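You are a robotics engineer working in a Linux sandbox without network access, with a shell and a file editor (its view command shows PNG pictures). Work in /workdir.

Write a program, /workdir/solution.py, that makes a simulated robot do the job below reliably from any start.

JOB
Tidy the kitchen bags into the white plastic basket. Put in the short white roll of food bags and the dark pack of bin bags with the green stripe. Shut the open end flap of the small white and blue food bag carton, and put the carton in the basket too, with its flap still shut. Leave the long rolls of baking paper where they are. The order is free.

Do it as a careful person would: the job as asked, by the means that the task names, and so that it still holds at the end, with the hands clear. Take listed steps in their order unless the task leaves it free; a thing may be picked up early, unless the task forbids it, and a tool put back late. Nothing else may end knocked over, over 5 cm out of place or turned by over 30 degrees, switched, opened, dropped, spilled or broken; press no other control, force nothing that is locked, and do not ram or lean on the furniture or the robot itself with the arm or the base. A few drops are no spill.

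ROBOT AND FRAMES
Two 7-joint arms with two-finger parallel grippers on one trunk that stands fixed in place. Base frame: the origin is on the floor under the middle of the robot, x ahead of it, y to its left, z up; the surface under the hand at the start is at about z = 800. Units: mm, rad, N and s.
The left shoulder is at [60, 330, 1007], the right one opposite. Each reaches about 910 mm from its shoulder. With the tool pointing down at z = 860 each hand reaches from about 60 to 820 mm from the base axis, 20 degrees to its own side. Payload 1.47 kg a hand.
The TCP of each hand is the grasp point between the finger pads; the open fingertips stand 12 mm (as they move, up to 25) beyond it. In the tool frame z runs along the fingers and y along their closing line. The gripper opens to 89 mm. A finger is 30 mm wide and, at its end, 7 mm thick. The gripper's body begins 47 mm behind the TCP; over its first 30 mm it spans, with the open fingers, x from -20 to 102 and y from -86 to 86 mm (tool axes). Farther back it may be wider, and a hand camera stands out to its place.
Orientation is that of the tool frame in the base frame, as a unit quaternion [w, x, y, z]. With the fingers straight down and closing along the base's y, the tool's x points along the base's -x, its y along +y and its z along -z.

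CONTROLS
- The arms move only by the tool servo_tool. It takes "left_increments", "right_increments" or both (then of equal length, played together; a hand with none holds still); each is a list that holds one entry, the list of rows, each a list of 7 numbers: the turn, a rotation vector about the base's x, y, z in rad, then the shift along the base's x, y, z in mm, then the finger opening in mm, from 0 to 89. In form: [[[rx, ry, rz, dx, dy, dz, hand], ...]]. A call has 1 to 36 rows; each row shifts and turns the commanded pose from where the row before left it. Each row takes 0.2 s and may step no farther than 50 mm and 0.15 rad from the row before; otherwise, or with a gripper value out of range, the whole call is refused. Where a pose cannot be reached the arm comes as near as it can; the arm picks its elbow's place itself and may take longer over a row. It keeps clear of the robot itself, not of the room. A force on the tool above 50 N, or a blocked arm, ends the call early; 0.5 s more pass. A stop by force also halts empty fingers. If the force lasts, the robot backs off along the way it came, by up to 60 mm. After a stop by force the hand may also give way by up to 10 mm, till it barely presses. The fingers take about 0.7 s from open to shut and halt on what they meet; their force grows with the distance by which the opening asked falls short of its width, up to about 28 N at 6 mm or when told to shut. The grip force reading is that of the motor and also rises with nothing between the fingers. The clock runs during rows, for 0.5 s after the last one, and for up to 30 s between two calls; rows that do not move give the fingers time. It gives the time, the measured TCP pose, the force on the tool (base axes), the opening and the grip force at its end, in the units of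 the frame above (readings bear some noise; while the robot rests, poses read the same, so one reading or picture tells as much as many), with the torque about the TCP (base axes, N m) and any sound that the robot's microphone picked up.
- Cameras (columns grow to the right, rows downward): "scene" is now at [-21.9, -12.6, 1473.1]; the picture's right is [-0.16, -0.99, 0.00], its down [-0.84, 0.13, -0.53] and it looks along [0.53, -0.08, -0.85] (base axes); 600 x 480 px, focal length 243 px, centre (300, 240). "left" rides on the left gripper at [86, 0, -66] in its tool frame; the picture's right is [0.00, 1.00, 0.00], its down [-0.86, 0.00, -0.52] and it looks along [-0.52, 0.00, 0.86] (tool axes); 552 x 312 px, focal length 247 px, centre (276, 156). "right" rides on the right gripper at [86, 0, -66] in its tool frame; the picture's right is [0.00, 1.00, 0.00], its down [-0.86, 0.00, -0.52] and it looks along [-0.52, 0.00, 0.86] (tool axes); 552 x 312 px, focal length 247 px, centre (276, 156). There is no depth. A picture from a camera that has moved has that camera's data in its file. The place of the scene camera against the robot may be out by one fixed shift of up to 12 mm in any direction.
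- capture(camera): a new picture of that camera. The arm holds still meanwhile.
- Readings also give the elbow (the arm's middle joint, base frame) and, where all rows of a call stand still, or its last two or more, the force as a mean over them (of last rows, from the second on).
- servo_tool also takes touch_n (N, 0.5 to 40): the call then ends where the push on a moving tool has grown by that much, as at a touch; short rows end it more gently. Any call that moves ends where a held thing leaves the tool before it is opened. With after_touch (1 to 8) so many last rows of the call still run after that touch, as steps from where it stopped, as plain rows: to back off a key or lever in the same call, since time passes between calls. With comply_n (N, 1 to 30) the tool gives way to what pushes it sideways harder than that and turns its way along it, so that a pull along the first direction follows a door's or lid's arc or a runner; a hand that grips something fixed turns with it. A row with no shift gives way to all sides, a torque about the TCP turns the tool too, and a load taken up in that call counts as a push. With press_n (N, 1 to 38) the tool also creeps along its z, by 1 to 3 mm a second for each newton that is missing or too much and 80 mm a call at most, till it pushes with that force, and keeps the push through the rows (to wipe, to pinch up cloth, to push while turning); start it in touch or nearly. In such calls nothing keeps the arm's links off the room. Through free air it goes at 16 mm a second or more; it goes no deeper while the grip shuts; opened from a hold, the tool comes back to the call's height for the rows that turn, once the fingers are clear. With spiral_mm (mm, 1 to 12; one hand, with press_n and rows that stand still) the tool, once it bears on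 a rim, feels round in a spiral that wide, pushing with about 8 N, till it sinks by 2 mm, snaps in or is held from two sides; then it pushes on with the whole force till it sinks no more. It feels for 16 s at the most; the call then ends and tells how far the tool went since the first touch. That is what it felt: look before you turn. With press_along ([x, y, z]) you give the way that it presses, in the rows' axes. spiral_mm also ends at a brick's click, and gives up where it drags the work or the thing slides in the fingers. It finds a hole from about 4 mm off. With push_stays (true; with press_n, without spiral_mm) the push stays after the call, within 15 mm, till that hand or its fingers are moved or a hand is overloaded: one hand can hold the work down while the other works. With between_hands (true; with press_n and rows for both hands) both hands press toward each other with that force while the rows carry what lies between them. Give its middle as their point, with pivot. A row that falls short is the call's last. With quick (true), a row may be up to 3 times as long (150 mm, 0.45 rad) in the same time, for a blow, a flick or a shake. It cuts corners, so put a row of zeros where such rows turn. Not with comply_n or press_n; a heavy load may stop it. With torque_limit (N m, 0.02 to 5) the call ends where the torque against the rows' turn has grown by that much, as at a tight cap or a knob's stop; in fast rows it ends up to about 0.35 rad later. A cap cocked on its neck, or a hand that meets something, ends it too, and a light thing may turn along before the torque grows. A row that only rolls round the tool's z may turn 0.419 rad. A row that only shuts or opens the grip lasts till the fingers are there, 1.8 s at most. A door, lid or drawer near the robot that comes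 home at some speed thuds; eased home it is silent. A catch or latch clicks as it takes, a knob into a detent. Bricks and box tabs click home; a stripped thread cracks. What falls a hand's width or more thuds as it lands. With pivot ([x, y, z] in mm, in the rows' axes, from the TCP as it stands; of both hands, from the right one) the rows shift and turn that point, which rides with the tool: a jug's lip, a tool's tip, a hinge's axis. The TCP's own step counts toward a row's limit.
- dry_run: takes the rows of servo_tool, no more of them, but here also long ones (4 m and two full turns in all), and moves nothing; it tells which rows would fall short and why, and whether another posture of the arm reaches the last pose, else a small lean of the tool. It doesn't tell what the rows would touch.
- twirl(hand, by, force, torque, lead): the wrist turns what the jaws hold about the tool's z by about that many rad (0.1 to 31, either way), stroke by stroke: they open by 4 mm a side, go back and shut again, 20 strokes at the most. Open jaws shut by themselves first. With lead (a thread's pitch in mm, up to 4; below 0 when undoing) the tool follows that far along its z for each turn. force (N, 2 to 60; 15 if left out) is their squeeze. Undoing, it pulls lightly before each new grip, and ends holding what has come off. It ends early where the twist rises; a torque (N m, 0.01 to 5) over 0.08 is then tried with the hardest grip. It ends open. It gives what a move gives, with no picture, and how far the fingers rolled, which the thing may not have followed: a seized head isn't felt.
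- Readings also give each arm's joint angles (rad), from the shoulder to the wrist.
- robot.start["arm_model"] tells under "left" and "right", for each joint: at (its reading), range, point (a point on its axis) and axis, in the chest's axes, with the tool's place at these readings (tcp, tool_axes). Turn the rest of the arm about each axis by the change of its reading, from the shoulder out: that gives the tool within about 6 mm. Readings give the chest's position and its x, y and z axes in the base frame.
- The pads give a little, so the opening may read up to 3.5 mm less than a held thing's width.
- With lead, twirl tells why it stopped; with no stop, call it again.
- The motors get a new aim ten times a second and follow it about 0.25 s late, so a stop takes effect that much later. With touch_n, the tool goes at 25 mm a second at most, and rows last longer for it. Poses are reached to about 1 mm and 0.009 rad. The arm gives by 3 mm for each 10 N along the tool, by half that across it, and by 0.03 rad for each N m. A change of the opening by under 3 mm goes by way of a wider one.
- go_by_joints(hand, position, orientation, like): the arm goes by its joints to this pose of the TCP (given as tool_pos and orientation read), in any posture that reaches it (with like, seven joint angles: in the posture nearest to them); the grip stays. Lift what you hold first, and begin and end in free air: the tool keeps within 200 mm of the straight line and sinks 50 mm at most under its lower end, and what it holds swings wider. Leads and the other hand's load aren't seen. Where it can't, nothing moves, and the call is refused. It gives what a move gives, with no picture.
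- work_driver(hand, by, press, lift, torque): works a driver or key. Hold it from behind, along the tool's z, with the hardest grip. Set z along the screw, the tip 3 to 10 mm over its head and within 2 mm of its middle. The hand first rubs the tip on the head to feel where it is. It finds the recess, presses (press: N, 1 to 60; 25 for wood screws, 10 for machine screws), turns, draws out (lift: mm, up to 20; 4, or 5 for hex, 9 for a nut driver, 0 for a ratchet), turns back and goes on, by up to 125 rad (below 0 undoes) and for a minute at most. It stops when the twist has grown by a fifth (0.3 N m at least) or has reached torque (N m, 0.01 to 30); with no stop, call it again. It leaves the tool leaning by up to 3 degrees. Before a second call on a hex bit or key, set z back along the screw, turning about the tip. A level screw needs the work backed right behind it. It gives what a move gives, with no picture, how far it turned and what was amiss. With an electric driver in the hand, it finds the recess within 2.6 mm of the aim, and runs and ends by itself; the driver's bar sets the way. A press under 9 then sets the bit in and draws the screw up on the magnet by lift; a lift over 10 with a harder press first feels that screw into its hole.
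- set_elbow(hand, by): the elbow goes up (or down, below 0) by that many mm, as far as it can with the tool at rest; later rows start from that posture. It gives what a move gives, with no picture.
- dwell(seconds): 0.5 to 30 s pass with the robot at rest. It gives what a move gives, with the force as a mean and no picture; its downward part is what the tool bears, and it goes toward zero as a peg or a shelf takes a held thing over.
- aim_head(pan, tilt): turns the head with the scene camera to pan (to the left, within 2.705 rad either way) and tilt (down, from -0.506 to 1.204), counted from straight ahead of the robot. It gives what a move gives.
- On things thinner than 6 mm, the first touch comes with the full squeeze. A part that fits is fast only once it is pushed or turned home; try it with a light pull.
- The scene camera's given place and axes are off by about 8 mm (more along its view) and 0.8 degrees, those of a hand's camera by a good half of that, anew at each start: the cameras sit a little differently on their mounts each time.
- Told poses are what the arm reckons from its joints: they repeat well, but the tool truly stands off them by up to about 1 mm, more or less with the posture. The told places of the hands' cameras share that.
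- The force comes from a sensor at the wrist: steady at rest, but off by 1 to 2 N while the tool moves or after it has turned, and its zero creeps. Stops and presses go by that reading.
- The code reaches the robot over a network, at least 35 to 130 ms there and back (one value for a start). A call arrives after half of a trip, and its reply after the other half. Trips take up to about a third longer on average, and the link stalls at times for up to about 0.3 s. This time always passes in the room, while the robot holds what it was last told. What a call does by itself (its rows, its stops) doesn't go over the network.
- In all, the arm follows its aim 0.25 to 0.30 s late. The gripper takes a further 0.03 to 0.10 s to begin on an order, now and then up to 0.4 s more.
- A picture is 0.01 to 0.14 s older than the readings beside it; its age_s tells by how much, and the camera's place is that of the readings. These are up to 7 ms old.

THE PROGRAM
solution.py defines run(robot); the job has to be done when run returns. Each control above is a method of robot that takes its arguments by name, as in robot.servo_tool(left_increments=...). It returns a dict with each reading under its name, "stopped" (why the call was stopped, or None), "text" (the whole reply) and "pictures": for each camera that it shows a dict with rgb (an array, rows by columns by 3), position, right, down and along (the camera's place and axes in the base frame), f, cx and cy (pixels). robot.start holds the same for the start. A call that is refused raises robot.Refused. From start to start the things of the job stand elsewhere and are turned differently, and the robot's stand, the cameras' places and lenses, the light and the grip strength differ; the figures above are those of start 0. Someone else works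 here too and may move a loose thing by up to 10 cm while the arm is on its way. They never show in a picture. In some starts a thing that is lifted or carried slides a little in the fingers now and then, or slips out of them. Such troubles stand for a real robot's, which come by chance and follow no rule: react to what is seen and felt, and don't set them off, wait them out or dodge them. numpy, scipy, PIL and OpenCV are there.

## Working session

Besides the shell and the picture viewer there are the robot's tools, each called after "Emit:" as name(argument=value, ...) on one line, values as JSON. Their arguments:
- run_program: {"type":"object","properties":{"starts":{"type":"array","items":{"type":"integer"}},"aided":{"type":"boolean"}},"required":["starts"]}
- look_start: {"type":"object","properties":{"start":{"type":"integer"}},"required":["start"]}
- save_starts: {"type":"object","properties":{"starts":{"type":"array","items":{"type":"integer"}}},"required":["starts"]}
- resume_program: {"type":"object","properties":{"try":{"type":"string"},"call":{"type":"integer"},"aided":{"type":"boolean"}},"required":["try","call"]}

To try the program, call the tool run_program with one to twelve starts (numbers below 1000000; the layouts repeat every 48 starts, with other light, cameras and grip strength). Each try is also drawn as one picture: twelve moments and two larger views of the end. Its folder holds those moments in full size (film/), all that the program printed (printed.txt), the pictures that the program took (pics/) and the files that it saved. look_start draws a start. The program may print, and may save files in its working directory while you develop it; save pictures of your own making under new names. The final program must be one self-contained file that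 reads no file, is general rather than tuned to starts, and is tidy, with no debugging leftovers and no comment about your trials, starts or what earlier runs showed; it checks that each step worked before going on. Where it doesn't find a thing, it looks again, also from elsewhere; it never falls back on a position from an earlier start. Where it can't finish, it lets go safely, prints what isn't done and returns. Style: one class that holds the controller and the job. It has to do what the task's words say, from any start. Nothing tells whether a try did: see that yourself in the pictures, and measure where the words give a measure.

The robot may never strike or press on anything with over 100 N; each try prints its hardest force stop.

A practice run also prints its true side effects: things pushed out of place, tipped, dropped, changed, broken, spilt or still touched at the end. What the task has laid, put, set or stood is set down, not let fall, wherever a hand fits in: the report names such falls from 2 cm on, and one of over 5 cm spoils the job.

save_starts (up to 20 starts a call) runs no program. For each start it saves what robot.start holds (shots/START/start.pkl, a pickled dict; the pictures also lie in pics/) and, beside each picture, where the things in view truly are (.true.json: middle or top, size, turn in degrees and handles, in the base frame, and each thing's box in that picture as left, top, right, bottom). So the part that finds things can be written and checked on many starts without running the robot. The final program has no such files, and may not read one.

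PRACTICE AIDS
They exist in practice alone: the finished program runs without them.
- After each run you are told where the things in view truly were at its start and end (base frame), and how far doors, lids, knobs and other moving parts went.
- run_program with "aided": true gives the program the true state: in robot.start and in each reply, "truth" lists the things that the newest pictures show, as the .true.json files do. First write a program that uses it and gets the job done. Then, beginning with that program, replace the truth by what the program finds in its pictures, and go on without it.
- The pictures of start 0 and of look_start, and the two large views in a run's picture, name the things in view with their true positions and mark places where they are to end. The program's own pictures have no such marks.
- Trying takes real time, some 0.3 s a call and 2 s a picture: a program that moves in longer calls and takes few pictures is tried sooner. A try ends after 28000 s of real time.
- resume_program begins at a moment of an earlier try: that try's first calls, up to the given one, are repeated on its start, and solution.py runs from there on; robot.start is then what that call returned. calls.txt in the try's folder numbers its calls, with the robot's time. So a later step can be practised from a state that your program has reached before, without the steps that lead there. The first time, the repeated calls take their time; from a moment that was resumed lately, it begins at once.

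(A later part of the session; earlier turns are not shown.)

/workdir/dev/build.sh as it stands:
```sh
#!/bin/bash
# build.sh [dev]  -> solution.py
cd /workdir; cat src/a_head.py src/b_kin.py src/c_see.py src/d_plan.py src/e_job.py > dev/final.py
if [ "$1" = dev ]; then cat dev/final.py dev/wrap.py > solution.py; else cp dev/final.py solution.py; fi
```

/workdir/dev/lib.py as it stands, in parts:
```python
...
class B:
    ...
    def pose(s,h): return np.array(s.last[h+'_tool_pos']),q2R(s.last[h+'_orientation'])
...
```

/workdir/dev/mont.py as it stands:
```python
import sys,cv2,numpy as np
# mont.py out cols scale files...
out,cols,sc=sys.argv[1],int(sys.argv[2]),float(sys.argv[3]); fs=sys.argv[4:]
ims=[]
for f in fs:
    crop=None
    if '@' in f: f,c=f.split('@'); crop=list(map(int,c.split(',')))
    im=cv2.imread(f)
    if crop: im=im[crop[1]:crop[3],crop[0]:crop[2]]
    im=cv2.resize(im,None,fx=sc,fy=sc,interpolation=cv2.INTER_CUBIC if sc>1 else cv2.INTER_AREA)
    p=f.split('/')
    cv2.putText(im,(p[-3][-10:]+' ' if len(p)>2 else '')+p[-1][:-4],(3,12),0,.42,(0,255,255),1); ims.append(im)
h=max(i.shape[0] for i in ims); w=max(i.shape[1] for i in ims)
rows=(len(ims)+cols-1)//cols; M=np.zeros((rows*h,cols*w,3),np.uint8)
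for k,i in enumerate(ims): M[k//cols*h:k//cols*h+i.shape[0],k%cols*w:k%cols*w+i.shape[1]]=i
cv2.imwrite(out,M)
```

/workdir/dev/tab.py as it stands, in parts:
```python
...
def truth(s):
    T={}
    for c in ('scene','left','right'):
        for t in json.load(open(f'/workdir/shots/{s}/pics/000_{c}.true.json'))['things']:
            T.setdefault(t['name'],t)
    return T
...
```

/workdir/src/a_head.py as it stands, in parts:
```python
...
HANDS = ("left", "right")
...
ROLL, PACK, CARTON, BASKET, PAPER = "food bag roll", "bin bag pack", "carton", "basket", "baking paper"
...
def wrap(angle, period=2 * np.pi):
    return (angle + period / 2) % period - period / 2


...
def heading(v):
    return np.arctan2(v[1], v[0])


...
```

```bash
cd /workdir; cat > dev/wrap.py <<'EOF'


# ======================================================================= DEV ONLY
import pickle, time, traceback, copy
TRUE = {'food bag roll': ROLL, 'roll of bin bags': PACK, 'food bag carton': CARTON, 'white basket': BASKET,
        'unwrapped baking paper roll': PAPER}


def fmt(t):
    return f"{t.name} ({t.pose[0,3]:.0f},{t.pose[1,3]:.0f}) yaw {np.degrees(heading(t.pose[:,0])):.0f} sc {t.score:.2f} seen {getattr(t,'seen',-1):.2f} z {t.zoom:.3f} hinge {t.hinge} side {t.size[1]<t.size[2]}"


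class Dev(Tidier):
    def __init__(self, robot):
        self.ncall = 0
        self.saved = []
        self.truth = {}
        self.depth = 0
        super().__init__(robot)
        self.note_truth(robot.start)

    def note_truth(self, reply):
        for t in reply.get('truth') or []:
            self.truth[TRUE.get(t['name'], t['name'])] = t

    def log(self, *a):
        print(f"[{self.ncall:3d} {self.state.get('clock', 0):6.1f}]", ' ' * self.depth, *a, flush=True)

    def call(self, control, **kw):
        self.ncall += 1
        try:
            reply = super().call(control, **kw)
        except self.robot.Refused as e:
            self.log('REFUSED', control, e)
            raise
        if reply.get('stopped'):
            self.log('stopped', control, reply['stopped'], [np.round(self.state[h + '_contact_force'], 1).tolist() for h in HANDS])
        if reply.get('heard'):
            self.log('heard', reply['heard'])
        if control == 'capture':
            self.note_truth(reply)
            self.saved.append(dict(n=self.ncall, camera=kw['camera'], picture=reply['pictures'][kw['camera']], truth=reply.get('truth'),
                                   state={k: v for k, v in self.state.items() if k not in ('pictures', 'truth')},
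                                   held=copy.deepcopy(self.held), things=copy.deepcopy(self.things), contents=copy.deepcopy(self.contents)))
        return reply

    def err(self, t):
        q = self.truth.get(t.name)
        if not q:
            return ''
        c = np.array(q.get('centre') or q.get('top'))
        period = 360 if t.hinge is not None else 180
        return f" | err {np.round(t.pose[:2,3]-c[:2]).tolist()} dyaw {wrap(np.degrees(heading(t.pose[:,0]))-q['yaw'], period):.1f}"

    def search(self, names):
        super().search(names)
        for t in self.things.values():
            self.log('  found', fmt(t), self.err(t))

    def look_closely(self, hand, name, *a, **k):
        t = super().look_closely(hand, name, *a, **k)
        self.log('  close', hand, fmt(t), self.err(t))
        return t

    def choose_grip(self, thing):
        t0 = time.process_time()
        g = super().choose_grip(thing)
        self.log('  grip', None if g is None else f"{g.hand} cost {g.cost:.1f} kind {g.kind} roll {np.degrees(g.roll):.0f} open {g.opening} direct {g.direct}", f"cpu {time.process_time()-t0:.1f}")
        return g


def traced(name):
    def method(self, *a, **k):
        self.log(name, *[x if isinstance(x, (str, int, float, list)) else '' for x in a])
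        self.depth += 1
        try:
            return getattr(Tidier, name)(self, *a, **k)
        finally:
            self.depth -= 1
    return method


for _name in TRACE if 'TRACE' in globals() else ('tidy', 'pick_up', 'take', 'draw_nearer', 'shut_flap', 'put_on_counter', 'put_in_basket', 'recover', 'measure_basket', 'let_go', 'check_basket'):
    if hasattr(Tidier, _name) and _name not in Dev.__dict__:
        setattr(Dev, _name, traced(_name))


def run(robot):
    job = Dev(robot)
    t0 = time.process_time()
    try:
        job.run()
    except BaseException:
        print(traceback.format_exc())
    job.log('END cpu', round(time.process_time() - t0))
    start = dict(robot.start)
    with open('views.pkl', 'wb') as f:
        pickle.dump(dict(start=start, views=job.saved), f)
EOF
dev/build.sh dev; cat dev/p1.py; cat dev/t1.py; cat dev/t2.py; cat dev/tab.py
```

```text
# offline planning on the true layouts
import sys,pickle,time,types
sys.path.insert(0,'/workdir/dev')
from tab import truth
exec(open('/workdir/dev/final.py').read())
TN={ROLL:'food bag roll',PACK:'roll of bin bags',CARTON:'food bag carton',BASKET:'white basket'}
BK={17:(700,-290,115),18:(87,-702,-53),40:(835,-330,90)}
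for s in eval(sys.argv[1]):
    d=pickle.load(open(f'/workdir/shots/{s}/start.pkl','rb')); T=truth(s); t=Tidier(types.SimpleNamespace(start=d)); t0=time.time()
    for h in HANDS: t.state[h+'_joint angles']=t.inverse(h,t.perch(h))
    for n,k in TN.items():
        if k in T: c=T[k].get('centre',T[k].get('top')); a=(c[0],c[1],T[k]['yaw'])
        else: a=BK[s]
        t.things[n]=t.make_thing(n,a[0],a[1],np.radians(a[2]),hinge=Z if n==CARTON else None); t.first_places[n]=t.things[n].pose[:3,3]
    if 'unwrapped baking paper roll' in T: t.things[PAPER]=t.make_thing(PAPER,*T['unwrapped baking paper roll']['centre'][:2],0); t.first_places[PAPER]=t.things[PAPER].pose[:3,3]
    o=f'{s:2d}'
    try:
      t.view_from_above(t.basket_hand(),t.things[BASKET])
      for n in ITEMS:
        o+=' |'
        for k in range(4):
            th=t.things[n]; g=t.choose_grip(th)
            if g is None:
                h,p,w=t.choose_draw(th); t.view_before_grip(Record(hand=h,pose=p),th); th.pose=shift(*w)@th.pose; o+=' draw%d'%np.linalg.norm(w); continue
            t.view_before_grip(g,th)
            o+=' %s(p%d s%d r%d c%.1f)'%(g.hand[0].upper(),*g.kind,np.degrees(g.roll),g.cost); t.things.pop(n)
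            if not g.direct:
                c,p,ov=t.first_way_down(g.hand,th,g.offset,*t.places_on_counter(g.hand,th,g.offset)); L=p@g.offset
                t.things[n]=t.make_thing(n,*L[:2,3],heading(L[:,0]),hinge=th.hinge); t.brought_nearer.add(n); o+='>'; continue
            if n==CARTON:
                p,le,tw=t.choose_flap_stroke(g.hand,th,g.offset); o+=' F%d/%d'%(np.degrees(le),np.degrees(tw)); th.hinge=None
            c,p,ov=t.first_way_down(g.hand,th,g.offset,*t.places_in_basket(g.hand,th,g.offset))
            L=np.linalg.inv(t.things[BASKET].pose)@p@g.offset
            t.contents[n]=t.make_thing(n,*L[:2,3],heading(L[:,0]),base=0)
            o+=' [%d %d %s r%d c%.1f]'%(*L[:2,3].round(),'x' if abs(L[0,0])<.5 else 'l',round(np.degrees(np.arccos(min(L[2,2],1)))),c); break
    except Exception as e: o+=' EXC '+repr(e)
    print(o,'%.0fs'%(time.time()-t0),flush=True)
import sys,pickle,time,json,types
sys.path.insert(0,'/workdir/dev')
from tab import truth
exec(''.join(open(f'/workdir/src/{n}.py').read() for n in ('a_head','b_kin','c_see')))
TN={ROLL:'food bag roll',PACK:'roll of bin bags',CARTON:'food bag carton',BASKET:'white basket'}
def draw(t,view,pic,th,im,col):
    for part in t.convex_parts(th):
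        h=cv2.convexHull((t.project(view,apply(th.pose,part))*16).astype(np.int32)); cv2.polylines(im,[h],True,col,1,cv2.LINE_AA,4)
    u=t.project(view,th.pose[:3,3]); cv2.putText(im,'%.2f'%th.score,(int(u[0]),int(u[1])),0,.4,col,1)
def err(th,tr):
    c=np.array(tr.get('centre',tr.get('top'))[:2]); d=th.pose[:2,3]-c
    per=2*np.pi if th.name==CARTON else np.pi
    return np.linalg.norm(d),np.degrees(wrap(heading(th.pose[:,0])-np.radians(tr['yaw']),per))
if __name__=='__main__':
    names=[n for n in TN if n[:3] in sys.argv[1].split(',')]
    ss=eval(sys.argv[2]); 
    for name in names:
      good=[];bad=[];miss=[];t0=time.time()
      for s in ss:
        d=pickle.load(open(f'/workdir/shots/{s}/start.pkl','rb')); T=truth(s)
        t=Tidier(types.SimpleNamespace(start=d)); best=None
        if TN[name] not in T: continue
        for cam,pic in d['pictures'].items():
            v=t.make_view(cam,pic)
            for th in t.detect(v,name):
                e=err(th,T[TN[name]]); r=(s,cam,round(th.score,2),round(th.seen,2),round(e[0]),round(e[1]))
                ok=e[0]<45 and abs(wrap(e[1],180))<15
                (good if ok else bad).append(r)
                k=th.score*min(th.seen+.35,1)
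                if best is None or k>best[0]: best=(k,ok,r)
        if not best or not best[1] or best[0]<.7: miss.append((s,best and best[1],best and best[2]))
      print(name,'time/pic %.2f'%((time.time()-t0)/len(ss)/3))
      f=lambda L:' '.join('%d%s:%.2f/%.2f/%d/%d'%(r[0],r[1][0],*r[2:]) for r in L)
      print(' top bad',f(sorted(bad,key=lambda r:-r[2]*min(r[3]+.35,1))[:12]))
      print(' low good',f(sorted([g for g in good if g[3]>.8],key=lambda r:r[2])[:12]))
      for c in 'sl','lr':
        G=np.array([g[2:] for g in good if (g[1]=='scene')==(c=='sl') and g[2]>.6 and g[3]>.7]); 
        if len(G): print(' ',c,len(G),'score med %.2f err med %.0f max %.0f yaw p90 %.0f max %.0f'%(np.median(G[:,0]),np.median(G[:,2]),G[:,2].max(),np.percentile(abs(G[:,3]),90),abs(G[:,3]).max()))
      print(' weak/miss',[(m[0],m[1],m[2] and f([m[2]])) for m in miss])
import sys
from t1 import *
name=[n for n in TN if n[:3]==sys.argv[1]][0]; ims=[]
for a in sys.argv[2:]:
    s=int(a[:-1]); cam={'s':'scene','l':'left','r':'right'}[a[-1]]
    d=pickle.load(open(f'/workdir/shots/{s}/start.pkl','rb')); t=Tidier(types.SimpleNamespace(start=d)); pic=d['pictures'][cam]
    v=t.make_view(cam,pic); im=pic['rgb'][:,:,::-1].copy(); im[v.clear==0]=im[v.clear==0]//2+np.array([0,0,60],np.uint8)
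    for th in t.detect(v,name): draw(t,v,pic,th,im,(0,255,255))
    cv2.putText(im,a,(3,14),0,.5,(0,255,0),1)
    ims.append(cv2.copyMakeBorder(im,0,480-im.shape[0],0,600-im.shape[1],0)[:400,:560])
while len(ims)%3: ims.append(ims[0]*0)
cv2.imwrite('/workdir/dev/v.png',np.vstack([np.hstack(ims[i:i+3]) for i in range(0,len(ims),3)]))
import json,pickle,glob,numpy as np
def truth(s):
    T={}
    for c in ('scene','left','right'):
        for t in json.load(open(f'/workdir/shots/{s}/pics/000_{c}.true.json'))['things']:
            T.setdefault(t['name'],t)
    return T
if __name__=='__main__':
  for s in range(48):
    T=truth(s); d=pickle.load(open(f'/workdir/shots/{s}/start.pkl','rb'))
    o=f'{s:2d} '
    for n in ('food bag roll','roll of bin bags','food bag carton','white basket'):
        t=T.get(n)
        if t is None: o+=' | none'; continue
        c=t.get('centre',t.get('top'))
        o+=' | %4d %4d %4d y%4d'%(*c,t['yaw'])
    f=T.get('carton flap')
    if f: o+=' | flap %.0f'%f['now']
    print(o, set(T)-{'food bag roll','roll of bin bags','food bag carton','white basket','carton flap'} or '', d['head pan, tilt'])
  for n in ('food bag roll','roll of bin bags','food bag carton','white basket'):
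    print(n,set(tuple(truth(s)[n]['size']) for s in range(48) if n in truth(s)))
```

Emit:
run_program(starts=[0], aided=true)

```text
start 0: the program ran to its end; ended at 526 s after 243 calls; force stops 0; side effects: none; picture: runs/011_start0/film.png
truly, at the start (base frame, mm): food bag roll middle [429.0, 203.0, 820.0], turned -101.0 degrees; white basket top [599.0, -350.0, 804.0], turned 157.0 degrees; carton flap middle [692.0, 265.0, 857.0], turned to 99.2 degrees (shut 0.0, open 170.0); food bag carton middle [806.0, 226.0, 826.0], turned 161.0 degrees; roll of bin bags middle [240.0, 117.0, 826.0], turned 69.0 degrees
truly, at the end (base frame, mm): food bag roll middle [501.0, -303.0, 825.0], turned -113.0 degrees; white basket top [599.0, -350.0, 804.0], turned 157.0 degrees; carton flap middle [692.0, 265.0, 857.0], turned to 99.2 degrees (shut 0.0, open 170.0); food bag carton middle [806.0, 226.0, 826.0], turned 161.0 degrees; roll of bin bags middle [588.0, -420.0, 829.0], turned 158.0 degrees
truly, parts that move: carton flap turns from 0 (shut) to 170 (open) degrees: 99.2 at the start, 99.2 to 99.2 on the way, 99.2 at the end; rear dust tab turns from 0 (shut) to 150 (open) degrees: 0 at the start, 0 to 0 on the way, 0 at the end; front dust tab turns from 0 (shut) to 150 (open) degrees: 0 at the start, 0 to 0 on the way, 0 at the end; kitchen scale tare button slides from 0 (shut) to 2 (open) mm: -0 at the start, -0 to -0 on the way, -0 at the end; second drawer slides from 0 (shut) to 595 (open) mm: 0 at the start, 0 to 0 on the way, 0 at the end; third drawer slides from 0 (shut) to 595 (open) mm: 0 at the start, 0 to 0 on the way, 0 at the end; end cupboard door turns from 0 (shut) to 108 (open) degrees: 0 at the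 start, 0 to 0 on the way, 0 at the end
 err [-7.0, -9.0] dyaw -0.5
[ 73  169.1]    take  
[ 77  177.1]   put_in_basket
[ 81  189.3]    stopped servo_tool stopped in row 8 (right hand): the force on the tool changed by as much as was asked; the commanded pose now lies on the row's line, as far along as the tool got [[0.1, 0.4, 0.2], [-0.2, -0.1, -2.2]]
[ 81  189.3]    let_go right 63.8
[ 85  194.3]   measure_basket
[ 87  197.6]      close right basket (595,-349) yaw 157 sc 1.00 seen 0.88 z 0.998 hinge None side False  | err [-4.0, 1.0] dyaw -0.1
[ 87  197.6]  tidy carton
[ 87  197.6]   pick_up carton
[ 87  197.6]      grip left cost 0.9 kind (20, 0) roll 0 open 89 direct False cpu 0.2
Setback: the carton is not where it was seen
[ 92  205.3]  recover
[ 95  208.5]  tidy carton
[125  274.8]     found basket (600,-355) yaw 157 sc 1.00 seen 1.00 z 1.031 hinge None side False  | err [1.0, -5.0] dyaw 0.2
[125  274.8]     found baking paper (686,402) yaw -0 sc 0.94 seen 1.00 z 1.005 hinge None side False  | err [21.0, 6.0] dyaw -0.1
Setback: the carton could not be found
[125  274.8]  recover
[127  276.9]  tidy carton
[154  337.8]     found basket (600,-355) yaw 157 sc 1.00 seen 1.00 z 1.031 hinge None side False  | err [1.0, -5.0] dyaw 0.1
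[154  337.8]     found baking paper (687,402) yaw -0 sc 0.93 seen 1.00 z 1.005 hinge None side False  | err [22.0, 6.0] dyaw -0.1
Setback: the carton could not be found
[154  337.8]  recover
[156  340.0]  tidy carton
[183  400.2]     found basket (600,-355) yaw 157 sc 1.00 seen 1.00 z 1.031 hinge None side False  | err [1.0, -5.0] dyaw 0.2
[183  400.2]     found baking paper (687,402) yaw -0 sc 0.93 seen 1.00 z 1.007 hinge None side False  | err [22.0, 6.0] dyaw -0.1
Setback: the carton could not be found
[183  400.2]  recover
[185  402.2]  tidy carton
[212  461.4]     found basket (600,-355) yaw 157 sc 1.00 seen 1.00 z 1.031 hinge None side False  | err [1.0, -5.0] dyaw 0.1
[212  461.4]     found baking paper (687,402) yaw -0 sc 0.93 seen 1.00 z 1.006 hinge None side False  | err [22.0, 6.0] dyaw -0.1
Setback: the carton could not be found
[212  461.4]  recover
[214  463.4]  tidy carton
[241  523.7]     found basket (600,-355) yaw 157 sc 1.00 seen 1.00 z 1.031 hinge None side False  | err [1.0, -5.0] dyaw 0.1
[241  523.7]     found baking paper (686,402) yaw -0 sc 0.94 seen 1.00 z 1.006 hinge None side False  | err [21.0, 6.0] dyaw -0.2
Setback: the carton could not be found
[241  523.7]  recover
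Not done: the carton is not in the basket.
[243  525.8]  END cpu 109
```

```bash
cd /workdir; head -50 runs/011_start0/printed.txt | cut -c1-200; ls runs/011_start0 runs/011_start0/pics | head -70
```

```text
[  5    9.5]    found basket (600,-355) yaw 157 sc 1.00 seen 1.00 z 1.031 hinge None side False  | err [1.0, -5.0] dyaw 0.1
[  5    9.5]    found baking paper (687,402) yaw -0 sc 0.94 seen 1.00 z 1.005 hinge None side False 
[  5    9.5]    found carton (800,230) yaw 161 sc 0.98 seen 1.00 z 1.036 hinge [0. 0. 1.] side False  | err [-6.0, 4.0] dyaw -0.2
[  5    9.5]    found food bag roll (426,208) yaw 80 sc 1.00 seen 1.00 z 1.008 hinge None side False  | err [-3.0, 5.0] dyaw 1.1
[  5    9.5]    found bin bag pack (228,121) yaw 68 sc 0.98 seen 1.00 z 1.000 hinge None side False  | err [-12.0, 4.0] dyaw -0.5
[  5    9.5]  measure_basket
[  7   19.8]     close right basket (595,-349) yaw 157 sc 1.00 seen 0.87 z 0.998 hinge None side False  | err [-4.0, 1.0] dyaw 0.0
[  7   19.8]  tidy food bag roll
[  7   19.8]   pick_up food bag roll
[  7   19.8]      grip right cost 0.1 kind (10, 0) roll 0 open 76.0 direct True cpu 3.5
[ 10   28.5]      close right food bag roll (426,196) yaw 79 sc 0.92 seen 1.00 z 1.000 hinge None side False  | err [-3.0, -7.0] dyaw 0.0
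[ 10   28.5]    take  
Setback: the food bag roll slipped from the fingers
[ 14   37.8]  recover
[ 16   40.1]  tidy food bag roll
[ 22   46.6]     found basket (600,-355) yaw 157 sc 1.00 seen 1.00 z 1.031 hinge None side False  | err [1.0, -5.0] dyaw 0.1
[ 22   46.6]     found baking paper (686,402) yaw -0 sc 0.94 seen 1.00 z 1.006 hinge None side False  | err [21.0, 6.0] dyaw -0.1
[ 22   46.6]     found carton (800,231) yaw 161 sc 0.98 seen 1.00 z 1.037 hinge [0. 0. 1.] side False  | err [-6.0, 5.0] dyaw -0.3
[ 22   46.6]     found bin bag pack (228,121) yaw 68 sc 0.98 seen 1.00 z 1.000 hinge None side False  | err [-12.0, 4.0] dyaw -0.5
[ 22   46.6]     found food bag roll (422,221) yaw 81 sc 1.00 seen 1.00 z 1.005 hinge None side False  | err [-2.0, 7.0] dyaw 0.7
[ 22   46.6]   measure_basket
[ 24   55.4]      close right basket (595,-349) yaw 157 sc 1.00 seen 0.87 z 0.998 hinge None side False  | err [-4.0, 1.0] dyaw -0.0
[ 24   55.4]   pick_up food bag roll
[ 24   55.4]      grip right cost 0.1 kind (10, 0) roll 0 open 76.0 direct True cpu 3.0
[ 27   62.3]      close right food bag roll (421,207) yaw 79 sc 0.93 seen 1.00 z 1.000 hinge None side False  | err [-3.0, -7.0] dyaw -0.8
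[ 27   62.3]      grip right cost 0.1 kind (10, 0) roll 0 open 76.0 direct True cpu 3.6
[ 29   67.9]      close right food bag roll (421,208) yaw 80 sc 0.99 seen 1.00 z 1.000 hinge None side False  | err [-3.0, -6.0] dyaw -0.4
[ 29   67.9]    take  
[ 33   76.0]   put_in_basket
[ 37   88.3]    stopped servo_tool stopped in row 10 (right hand): the force on the tool changed by as much as was asked; the commanded pose now lies on the row's line, as far along as the tool got [[
[ 37   88.3]    let_go right 51.3
[ 41   93.3]   measure_basket
[ 43   95.4]      close right basket (596,-349) yaw 157 sc 1.00 seen 0.89 z 0.999 hinge None side False  | err [-3.0, 1.0] dyaw -0.1
[ 43   95.4]  tidy bin bag pack
[ 43   95.4]   pick_up bin bag pack
[ 43   95.4]      grip right cost 0.0 kind (0, 0) roll 0 open 88.0 direct True cpu 6.7
[ 46  106.6]      close right bin bag pack (233,113) yaw 68 sc 1.00 seen 1.00 z 1.000 hinge None side False  | err [-7.0, -4.0] dyaw -0.5
[ 46  106.6]    take  
[ 49  113.3]     let_go right 88.0
Setback: the fingers did not close round the bin bag pack
[ 52  117.5]  recover
[ 54  119.1]  tidy bin bag pack
[ 54  119.1]   pick_up bin bag pack
[ 54  119.1]      grip right cost 0.0 kind (0, 0) roll 0 open 88.0 direct True cpu 7.3
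[ 56  128.1]      close right bin bag pack (330,90) yaw 68 sc 1.00 seen 0.84 z 1.000 hinge None side False  | err [-2.0, 5.0] dyaw -1.0
[ 56  128.1]      grip right cost 0.0 kind (0, 0) roll 0 open 88.0 direct True cpu 6.8
[ 58  136.6]      close right bin bag pack (328,81) yaw 69 sc 1.00 seen 1.00 z 1.000 hinge None side False  | err [-4.0, -4.0] dyaw 0.0
[ 58  136.6]    take  
Setback: the bin bag pack slipped from the fingers
[ 62  144.7]  recover
runs/011_start0:
calls.txt
film
film.png
pics
printed.txt
solution.py
views.pkl

runs/011_start0/pics:
000_left.json
000_left.png
000_right.json
000_right.png
000_scene.json
000_scene.png
004_scene.json
004_scene.png
005_left.json
005_left.png
006_right.json
006_right.png
009_right.json
009_right.png
013_right.json
013_right.png
026_scene.json
026_scene.png
027_left.json
027_left.png
028_right.json
028_right.png
031_right.json
031_right.png
035_right.json
035_right.png
038_right.json
038_right.png
056_right.json
056_right.png
060_right.json
060_right.png
073_right.json
073_right.png
076_right.json
076_right.png
085_scene.json
085_scene.png
086_left.json
086_left.png
087_right.json
087_right.png
090_right.json
090_right.png
094_right.json
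094_right.png
110_right.json
110_right.png
116_left.json
116_left.png
124_scene.json
124_scene.png
125_left.json
125_left.png
126_right.json
126_right.png
128_left.json
128_left.png
132_right.json
132_right.png
```

View /workdir/runs/011_start0/film.png

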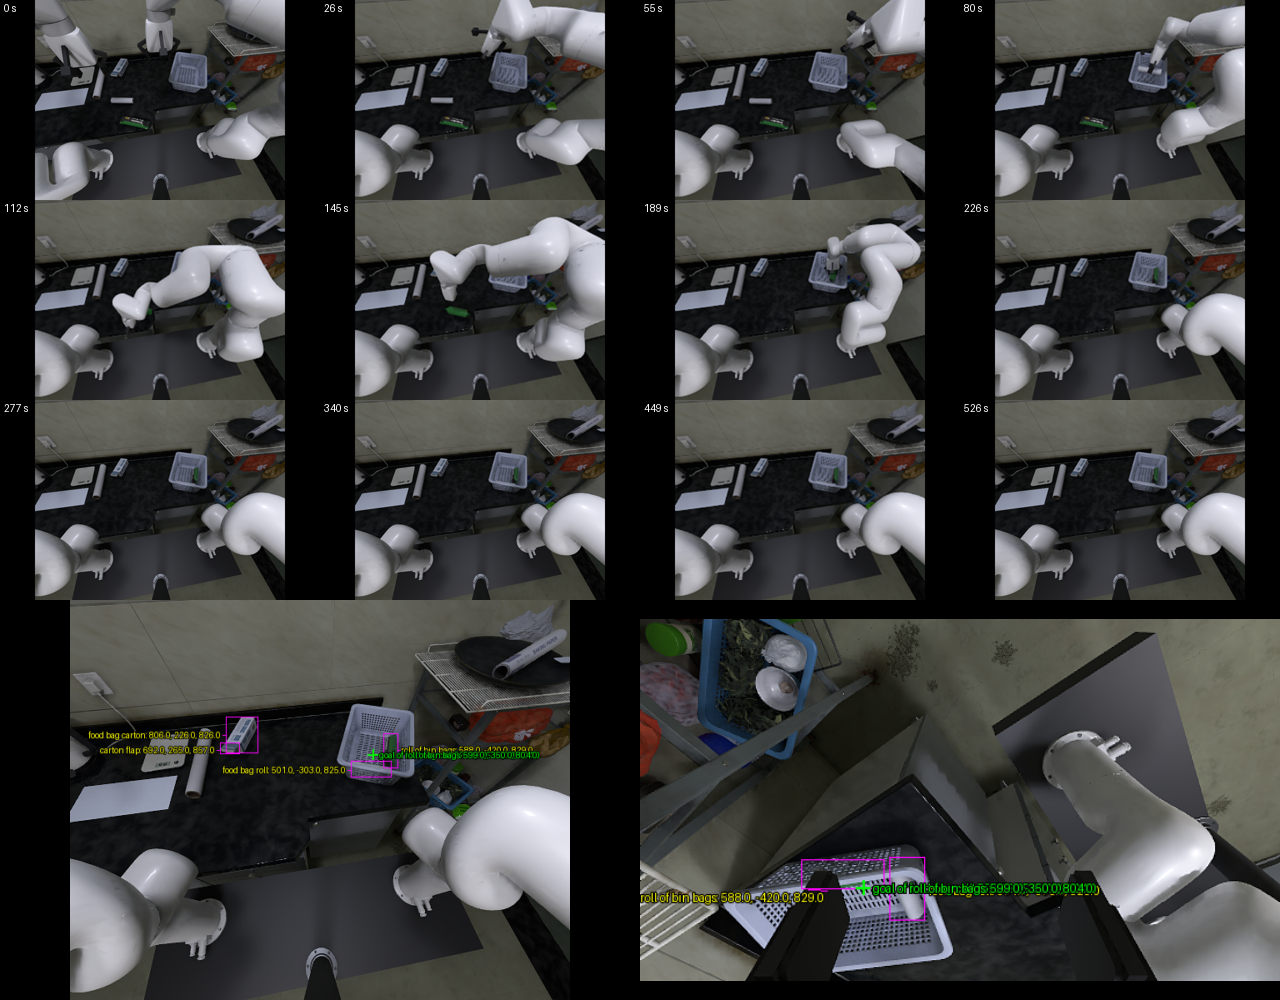

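```bash
cd /workdir; sed -n 50,66p runs/011_start0/printed.txt | cut -c1-170; sed -n 1,16p runs/011_start0/calls.txt | cut -c1-220; sed -n 44,64p runs/011_start0/calls.txt | cut -c1-220; ls runs/011_start0/pics/*.png | sed -n 18,26p
```

```text
[ 62  144.7]  recover
[ 64  147.0]  tidy bin bag pack
[ 68  150.2]     found basket (600,-355) yaw 157 sc 1.00 seen 1.00 z 1.030 hinge None side False  | err [1.0, -5.0] dyaw 0.2
[ 68  150.2]     found baking paper (686,403) yaw -0 sc 0.94 seen 1.00 z 1.005 hinge None side False  | err [21.0, 7.0] dyaw -0.1
[ 68  150.2]     found carton (800,230) yaw 161 sc 0.98 seen 1.00 z 1.035 hinge [0. 0. 1.] side False  | err [-6.0, 4.0] dyaw -0.2
[ 68  150.2]     found bin bag pack (310,93) yaw 68 sc 1.00 seen 1.00 z 1.000 hinge None side False  | err [-5.0, 1.0] dyaw -0.5
[ 68  150.2]   measure_basket
[ 70  160.0]      close right basket (595,-349) yaw 157 sc 1.00 seen 0.87 z 0.998 hinge None side False  | err [-4.0, 1.0] dyaw -0.1
[ 70  160.0]   pick_up bin bag pack
[ 70  160.0]      grip right cost 0.0 kind (0, 0) roll 0 open 88.0 direct True cpu 5.7
[ 73  169.1]      close right bin bag pack (308,83) yaw 68 sc 1.00 seen 1.00 z 1.000 hinge None side False  | err [-7.0, -9.0] dyaw -0.5
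[ 73  169.1]    take  
[ 77  177.1]   put_in_basket
[ 81  189.3]    stopped servo_tool stopped in row 8 (right hand): the force on the tool changed by as much as was asked; the commanded pose now lies on the row's line, as
[ 81  189.3]    let_go right 63.8
[ 85  194.3]   measure_basket
[ 87  197.6]      close right basket (595,-349) yaw 157 sc 1.00 seen 0.88 z 0.998 hinge None side False  | err [-4.0, 1.0] dyaw -0.1
1 4.7 s go_by_joints
2 9.5 s go_by_joints
3 9.6 s capture
4 9.7 s capture
5 9.8 s capture
6 19.8 s go_by_joints
7 19.9 s capture
8 25.8 s go_by_joints
9 28.5 s go_by_joints
10 28.6 s capture
11 30.7 s servo_tool
12 33.5 s servo_tool
13 35.3 s servo_tool
14 37.8 s servo_tool
15 38.6 s servo_tool
16 40.1 s servo_tool
44 104.2 s go_by_joints
45 106.6 s go_by_joints
46 106.7 s capture
47 109.1 s servo_tool
48 111.9 s servo_tool
49 113.3 s servo_tool
50 114.8 s servo_tool
51 115.8 s servo_tool
52 117.5 s servo_tool
53 118.3 s servo_tool
54 119.1 s servo_tool
55 128.1 s go_by_joints
56 128.2 s capture
57 136.6 s go_by_joints
58 136.7 s capture
59 138.1 s servo_tool
60 140.9 s servo_tool
61 142.7 s servo_tool
62 144.7 s servo_tool
63 145.6 s servo_tool
64 147.0 s servo_tool
runs/011_start0/pics/076_right.png
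runs/011_start0/pics/085_scene.png
runs/011_start0/pics/086_left.png
runs/011_start0/pics/087_right.png
runs/011_start0/pics/090_right.png
runs/011_start0/pics/094_right.png
runs/011_start0/pics/110_right.png
runs/011_start0/pics/116_left.png
runs/011_start0/pics/124_scene.png
```

```bash
cd /workdir; P=runs/011_start0/pics; python dev/mont.py dev/v.png 3 0.8 $P/009_right.png $P/013_right.png $P/056_right.png $P/073_right.png $P/110_right.png $P/116_left.png
```

```text
(no output)
```

View /workdir/dev/v.png

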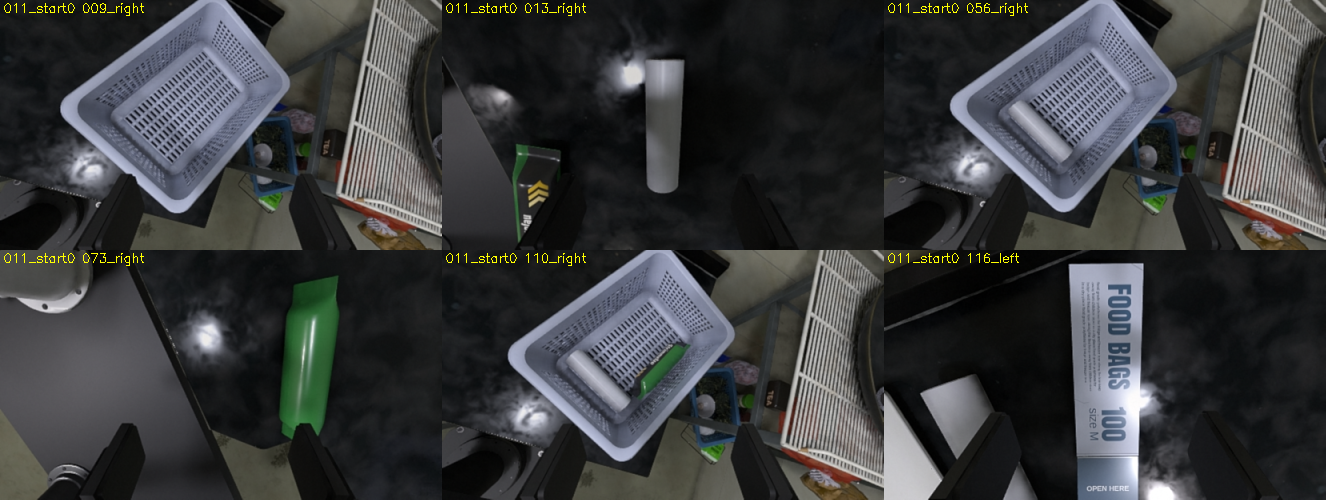

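```bash
cd /workdir; python - <<'EOF'
import re
s=open('dev/wrap.py').read()
s=s.replace("""        try:
            reply = super().call(control, **kw)
        except self.robot.Refused as e:
            self.log('REFUSED', control, e)
            raise
""","""        try:
            reply = super().call(control, **kw)
        except self.robot.Refused as e:
            self.log('REFUSED', control, e)
            raise
        finally:
            s = self.state
            hands = [h for h in HANDS if kw.get('hand') == h or h + '_increments' in kw]
            with open('calls.log', 'a') as f:
                f.write(f"{self.ncall} {s.get('clock')} {control} {kw.get('camera', '')} { {k: v for k, v in kw.items() if k in ('touch_n', 'press_n')} or ''} " + ' '.join(
                    f"{h} pos {s[h + '_tool_pos']} w {s[h + '_grip_width']} gf {s[h + '_gripper_force']} F {s[h + '_contact_force']} T {s[h + '_wrist_torque']} q {np.round(s[h + '_joint angles'], 2).tolist()}" for h in hands)
                    + f" {s.get('stopped') or ''} {s.get('heard') or ''}\\n")
                s.pop('heard', None)
""")
s=s.replace("""        if reply.get('stopped'):
            self.log('stopped', control, reply['stopped'],""","""        if reply.get('stopped'):
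            self.log('stopped', control, reply['stopped'][:90].replace('the force on the tool changed by as much as was asked', 'TOUCH'),""")
open('dev/wrap.py','w').write(s)
EOF
cat > solution.py <<'EOF'
import numpy as np
def run(robot):
    print({k:v for k,v in robot.start.items() if k.startswith('right') or k in('text','heard','stopped')})
    r=robot.capture(camera='right')
    r=robot.servo_tool(right_increments=[[[0,0,0,0,0,0,0]]]); print(r['text'])
    r=robot.capture(camera='right')
    for k in range(4):
        r=robot.servo_tool(right_increments=[[[0,0,0,0,0,10,0]]]); print({k:v for k,v in r.items() if k in('right_grip_width','right_gripper_force','right_contact_force','heard','stopped','right_tool_pos')})
    r=robot.capture(camera='right')
EOF
```

```text
(no output)
```

Emit:
resume_program(try="runs/011_start0", call=48, aided=true)

```text
start 0: the program ran to its end; ended at 117 s after 8 calls; force stops 0; side effects: none; picture: runs/012_start0/film.png
truly, at the start (base frame, mm): food bag roll middle [429.0, 203.0, 820.0], turned -101.0 degrees; white basket top [599.0, -350.0, 804.0], turned 157.0 degrees; carton flap middle [692.0, 265.0, 857.0], turned to 99.2 degrees (shut 0.0, open 170.0); food bag carton middle [806.0, 226.0, 826.0], turned 161.0 degrees; roll of bin bags middle [240.0, 117.0, 826.0], turned 69.0 degrees
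truly, at the end (base frame, mm): food bag roll middle [501.0, -303.0, 825.0], turned -113.0 degrees; white basket top [599.0, -350.0, 804.0], turned 157.0 degrees; carton flap middle [692.0, 265.0, 857.0], turned to 99.2 degrees (shut 0.0, open 170.0); food bag carton middle [806.0, 226.0, 826.0], turned 161.0 degrees; roll of bin bags middle [332.0, 85.0, 825.0], turned 69.0 degrees
truly, parts that move: carton flap turns from 0 (shut) to 170 (open) degrees: 99.2 at the start, 99.2 to 99.2 on the way, 99.2 at the end; rear dust tab turns from 0 (shut) to 150 (open) degrees: 0 at the start, 0 to 0 on the way, 0 at the end; kitchen scale tare button slides from 0 (shut) to 2 (open) mm: -0 at the start, -0 to -0 on the way, -0 at the end; second drawer slides from 0 (shut) to 595 (open) mm: 0 at the start, 0 to 0 on the way, 0 at the end; third drawer slides from 0 (shut) to 595 (open) mm: 0 at the start, 0 to 0 on the way, 0 at the end; end cupboard door turns from 0 (shut) to 108 (open) degrees: 0 at the start, 0 to 0 on the way, 0 at the end
ow: [7.0, 226.9, 1280.8]\nright_tool_pos: [232.8, 112.9, 829.3]\nright_orientation: [0.002, 0.827, 0.562, -0.001]\nright_contact_force: [0.3, -0.2, 0.2]\nright_wrist_torque: [0.03, 0.06, 0.0]\nright_grip_width: 89.0\nright_gripper_force: 0.0\nright_joint angles: [1.148, 0.222, 0.052, 2.196, -0.019, 0.73, 0.019]\nright_elbow: [104.9, -224.0, 1281.0]\nright joints allow a turn about the tool's z of: [3.142, -3.142]\nchest position: [-0.1, 0.1, 1007.2]\nchest axes: [[1.0, 0.0, 0.0], [0.0, 1.0, 0.0], [0.0, 0.0, 1.0]]\nhead pan, tilt: [-0.155, 1.009]", 'right_tool_pos': [232.8, 112.9, 829.3], 'right_orientation': [0.002, 0.827, 0.562, -0.001], 'right_contact_force': [0.3, -0.2, 0.2], 'right_wrist_torque': [0.03, 0.06, 0.0], 'right_grip_width':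 89.0, 'right_gripper_force': 0.0, 'right_joint angles': [1.148, 0.222, 0.052, 2.196, -0.019, 0.73, 0.019], 'right_elbow': [104.9, -224.0, 1281.0], "right joints allow a turn about the tool's z of": [3.142, -3.142]}
clock: 113.4
left_tool_pos: [174.2, 575.1, 1200.0]
left_orientation: [-0.003, 0.461, 0.887, 0.0]
left_contact_force: [0.1, 0.4, 0.0]
left_mean force: [0.15, 0.37, 0.03]
left_wrist_torque: [-0.08, -0.01, 0.0]
left_grip_width: 89.0
left_gripper_force: 0.0
left_joint angles: [-1.103, -0.576, -0.014, 1.88, -0.014, 1.838, 1.063]
left_elbow: [7.0, 226.9, 1280.8]
right_tool_pos: [232.7, 113.0, 829.5]
right_orientation: [0.002, 0.826, 0.564, -0.001]
right_contact_force: [-0.1, -0.2, 0.2]
right_mean force: [-0.08, -0.21, 0.13]
right_wrist_torque: [0.04, -0.01, 0.0]
right_grip_width: 0.0
right_gripper_force: 22.9
right_joint angles: [1.147, 0.22, 0.052, 2.197, -0.019, 0.728, 0.014]
right_elbow: [104.9, -224.0, 1281.0]
right joints allow a turn about the tool's z of: [3.142, -3.142]
chest position: [-0.1, 0.1, 1007.2]
chest axes: [[1.0, 0.0, 0.0], [0.0, 1.0, 0.0], [0.0, 0.0, 1.0]]
head pan, tilt: [-0.155, 1.009]
{'stopped': None, 'right_tool_pos': [232.5, 112.8, 840.0], 'right_contact_force': [-0.1, -0.2, 0.0], 'right_grip_width': 0.0, 'right_gripper_force': 22.9}
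{'stopped': None, 'right_tool_pos': [232.6, 113.0, 849.3], 'right_contact_force': [-0.2, -0.1, -0.3], 'right_grip_width': 0.0, 'right_gripper_force': 22.7}
{'stopped': None, 'right_tool_pos': [232.8, 113.3, 860.2], 'right_contact_force': [-0.1, -0.5, 0.0], 'right_grip_width': 0.0, 'right_gripper_force': 23.0}
{'stopped': None, 'right_tool_pos': [232.5, 113.0, 869.5], 'right_contact_force': [-0.3, 0.1, -0.2], 'right_grip_width': 0.0, 'right_gripper_force': 22.7}
```

```bash
cd /workdir; ls runs/012_start0/pics/*.png; P=runs/011_start0/pics; python dev/mont.py dev/v.png 2 1 $P/060_right.png $(ls runs/012_start0/pics/*right.png | tail -3)
```

```text
runs/012_start0/pics/065_right.png
runs/012_start0/pics/067_right.png
runs/012_start0/pics/072_right.png
```

View /workdir/dev/v.png

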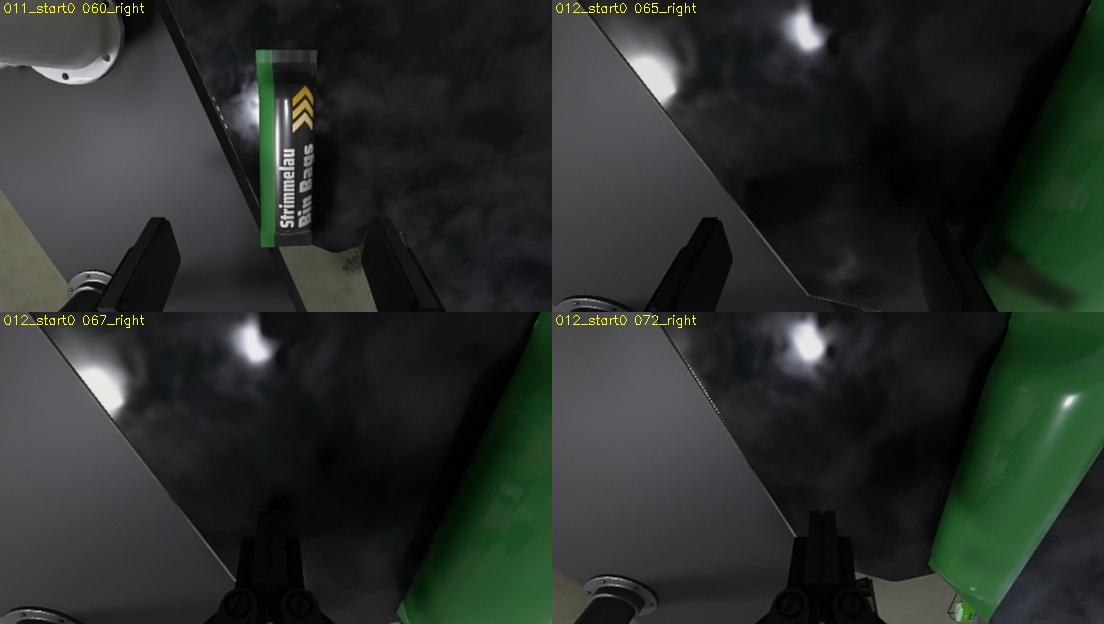

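```bash
cd /workdir; cat > solution.py <<'EOF'
import numpy as np
def run(robot):
    print(robot.start['right_tool_pos'])
    def show():
        r=robot.capture(camera='right'); print([(t['name'],t.get('centre')) for t in r['truth']])
    show()
    for k in range(5):
        r=robot.servo_tool(right_increments=[[[0,0,0,0,0,-10,88]]]); print({k:v for k,v in r.items() if k in('right_contact_force','heard','stopped','right_tool_pos')})
        show()
EOF
```

```text
(no output)
```

Emit:
resume_program(try="runs/011_start0", call=47, aided=true)

```text
start 0: the program ran to its end; ended at 114 s after 11 calls; force stops 0; side effects: none; picture: runs/013_start0/film.png
truly, at the start (base frame, mm): food bag roll middle [429.0, 203.0, 820.0], turned -101.0 degrees; white basket top [599.0, -350.0, 804.0], turned 157.0 degrees; carton flap middle [692.0, 265.0, 857.0], turned to 99.2 degrees (shut 0.0, open 170.0); food bag carton middle [806.0, 226.0, 826.0], turned 161.0 degrees; roll of bin bags middle [240.0, 117.0, 826.0], turned 69.0 degrees
truly, at the end (base frame, mm): food bag roll middle [501.0, -303.0, 825.0], turned -113.0 degrees; white basket top [599.0, -350.0, 804.0], turned 157.0 degrees; carton flap middle [692.0, 265.0, 857.0], turned to 99.2 degrees (shut 0.0, open 170.0); food bag carton middle [806.0, 226.0, 826.0], turned 161.0 degrees; roll of bin bags middle [332.0, 85.0, 825.0], turned 69.0 degrees; second drawer middle [512.0, 245.0, 539.0], slid to 0.0 (shut 0.0, open 595.0)
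truly, parts that move: carton flap turns from 0 (shut) to 170 (open) degrees: 99.2 at the start, 99.2 to 99.2 on the way, 99.2 at the end; rear dust tab turns from 0 (shut) to 150 (open) degrees: 0 at the start, 0 to 0 on the way, 0 at the end; kitchen scale tare button slides from 0 (shut) to 2 (open) mm: -0 at the start, -0 to -0 on the way, -0 at the end; second drawer slides from 0 (shut) to 595 (open) mm: 0 at the start, 0 to 0 on the way, 0 at the end; third drawer slides from 0 (shut) to 595 (open) mm: 0 at the start, 0 to 0 on the way, 0 at the end; end cupboard door turns from 0 (shut) to 108 (open) degrees: 0 at the start, 0 to 0 on the way, 0 at the end
[232.3, 114.0, 884.0]
[('food bag roll', [501.0, -303.0, 825.0]), ('white basket', None), ('carton flap', [692.0, 265.0, 857.0]), ('food bag carton', [806.0, 226.0, 826.0]), ('roll of bin bags', [331.0, 85.0, 825.0])]
{'stopped': None, 'right_tool_pos': [232.6, 113.8, 874.3], 'right_contact_force': [0.2, 0.5, 0.0]}
[('food bag roll', [501.0, -303.0, 825.0]), ('white basket', None), ('carton flap', [692.0, 265.0, 857.0]), ('food bag carton', [806.0, 226.0, 826.0]), ('roll of bin bags', [332.0, 85.0, 825.0])]
{'stopped': None, 'right_tool_pos': [232.6, 114.1, 864.1], 'right_contact_force': [0.7, 0.4, -0.1]}
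[('food bag roll', [501.0, -303.0, 825.0]), ('white basket', None), ('carton flap', [692.0, 265.0, 857.0]), ('food bag carton', [806.0, 226.0, 826.0]), ('roll of bin bags', [332.0, 85.0, 825.0]), ('second drawer', [512.0, 245.0, 539.0])]
{'stopped': None, 'right_tool_pos': [232.6, 113.7, 854.6], 'right_contact_force': [0.8, 0.3, -0.3]}
[('food bag roll', [501.0, -303.0, 825.0]), ('white basket', None), ('carton flap', [692.0, 265.0, 857.0]), ('food bag carton', [806.0, 226.0, 826.0]), ('roll of bin bags', [332.0, 85.0, 825.0]), ('second drawer', [512.0, 245.0, 539.0])]
{'stopped': None, 'right_tool_pos': [232.6, 113.6, 844.4], 'right_contact_force': [0.5, 0.6, -0.2]}
[('food bag roll', [501.0, -303.0, 825.0]), ('white basket', None), ('carton flap', [692.0, 265.0, 857.0]), ('food bag carton', [806.0, 226.0, 826.0]), ('roll of bin bags', [332.0, 85.0, 825.0]), ('second drawer', [512.0, 245.0, 539.0])]
{'stopped': None, 'right_tool_pos': [232.6, 114.3, 834.1], 'right_contact_force': [0.2, 0.3, -0.1]}
[('food bag roll', [501.0, -303.0, 825.0]), ('white basket', None), ('carton flap', [692.0, 265.0, 857.0]), ('food bag carton', [806.0, 226.0, 826.0]), ('roll of bin bags', [332.0, 85.0, 825.0]), ('second drawer', [512.0, 245.0, 539.0])]
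```

```bash
cd /workdir; cat > solution.py <<'EOF'
import numpy as np
def run(robot):
    K=('right_contact_force','heard','stopped','right_tool_pos','right_grip_width','right_gripper_force')
    print([robot.start.get(k) for k in K])
    def show():
        r=robot.capture(camera='right'); print([(t['name'],t.get('centre')) for t in r['truth'] if t['name']=='food bag roll'])
    show()
    for k in range(6):
        r=robot.servo_tool(right_increments=[[[0,0,0,0,0,20,0]]]); print([r.get(k) for k in K])
        show()
EOF
```

```text
(no output)
```

Emit:
resume_program(try="runs/011_start0", call=13, aided=true)

```text
start 0: the program ran to its end; ended at 42 s after 13 calls; force stops 0; side effects: none; picture: runs/014_start0/film.png
truly, at the start (base frame, mm): food bag roll middle [429.0, 203.0, 820.0], turned -101.0 degrees; white basket top [599.0, -350.0, 804.0], turned 157.0 degrees; carton flap middle [692.0, 265.0, 857.0], turned to 99.2 degrees (shut 0.0, open 170.0); food bag carton middle [806.0, 226.0, 826.0], turned 161.0 degrees; roll of bin bags middle [240.0, 117.0, 826.0], turned 69.0 degrees
truly, at the end (base frame, mm): food bag roll middle [427.0, 211.0, 821.0], turned -100.0 degrees; white basket top [599.0, -350.0, 804.0], turned 157.0 degrees; carton flap middle [692.0, 265.0, 857.0], turned to 99.2 degrees (shut 0.0, open 170.0); food bag carton middle [806.0, 226.0, 826.0], turned 161.0 degrees; roll of bin bags middle [240.0, 117.0, 826.0], turned 69.0 degrees; rear dust tab middle [713.0, 236.0, 827.0], turned to 0.0 degrees (shut 0.0, open 150.0); unwrapped baking paper roll middle [665.0, 396.0, 825.0], turned 0.0 degrees; second drawer middle [512.0, 245.0, 539.0], slid to 0.0 (shut 0.0, open 595.0)
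truly, parts that move: carton flap turns from 0 (shut) to 170 (open) degrees: 99.2 at the start, 99.2 to 99.2 on the way, 99.2 at the end; rear dust tab turns from 0 (shut) to 150 (open) degrees: 0 at the start, 0 to 0 on the way, 0 at the end; kitchen scale tare button slides from 0 (shut) to 2 (open) mm: -0 at the start, -0 to -0 on the way, -0 at the end; second drawer slides from 0 (shut) to 595 (open) mm: 0 at the start, 0 to 0 on the way, 0 at the end; third drawer slides from 0 (shut) to 595 (open) mm: 0 at the start, 0 to 0 on the way, 0 at the end
[[-0.3, -0.2, -0.3], None, None, [426.3, 195.9, 834.1], 40.0, 27.4]
[('food bag roll', [427.0, 203.0, 820.0])]
[[0.1, -0.4, -2.3], None, None, [425.6, 194.9, 852.0], 40.0, 27.4]
[('food bag roll', [427.0, 202.0, 839.0])]
[[-0.1, 0.0, -1.2], None, None, [426.3, 196.2, 873.7], 40.0, 27.3]
[('food bag roll', [427.0, 203.0, 860.0])]
[[0.1, -0.2, -0.4], None, None, [426.0, 195.6, 894.5], 39.0, 1.9]
[('food bag roll', [428.0, 212.0, 821.0])]
[[-0.4, -0.3, -0.4], None, 'stopped in row 1 (right hand): the held thing left the tool; the commanded pose is now the measured one', [426.7, 196.1, 907.2], 0.0, 22.2]
[('food bag roll', [427.0, 211.0, 821.0])]
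[[0.1, 0.2, -0.1], None, None, [426.5, 196.0, 926.1], 0.0, 22.4]
[('food bag roll', [427.0, 211.0, 821.0])]
[[0.0, 0.1, -0.5], None, None, [426.1, 195.6, 946.4], 0.0, 22.9]
[('food bag roll', [427.0, 211.0, 821.0])]
```

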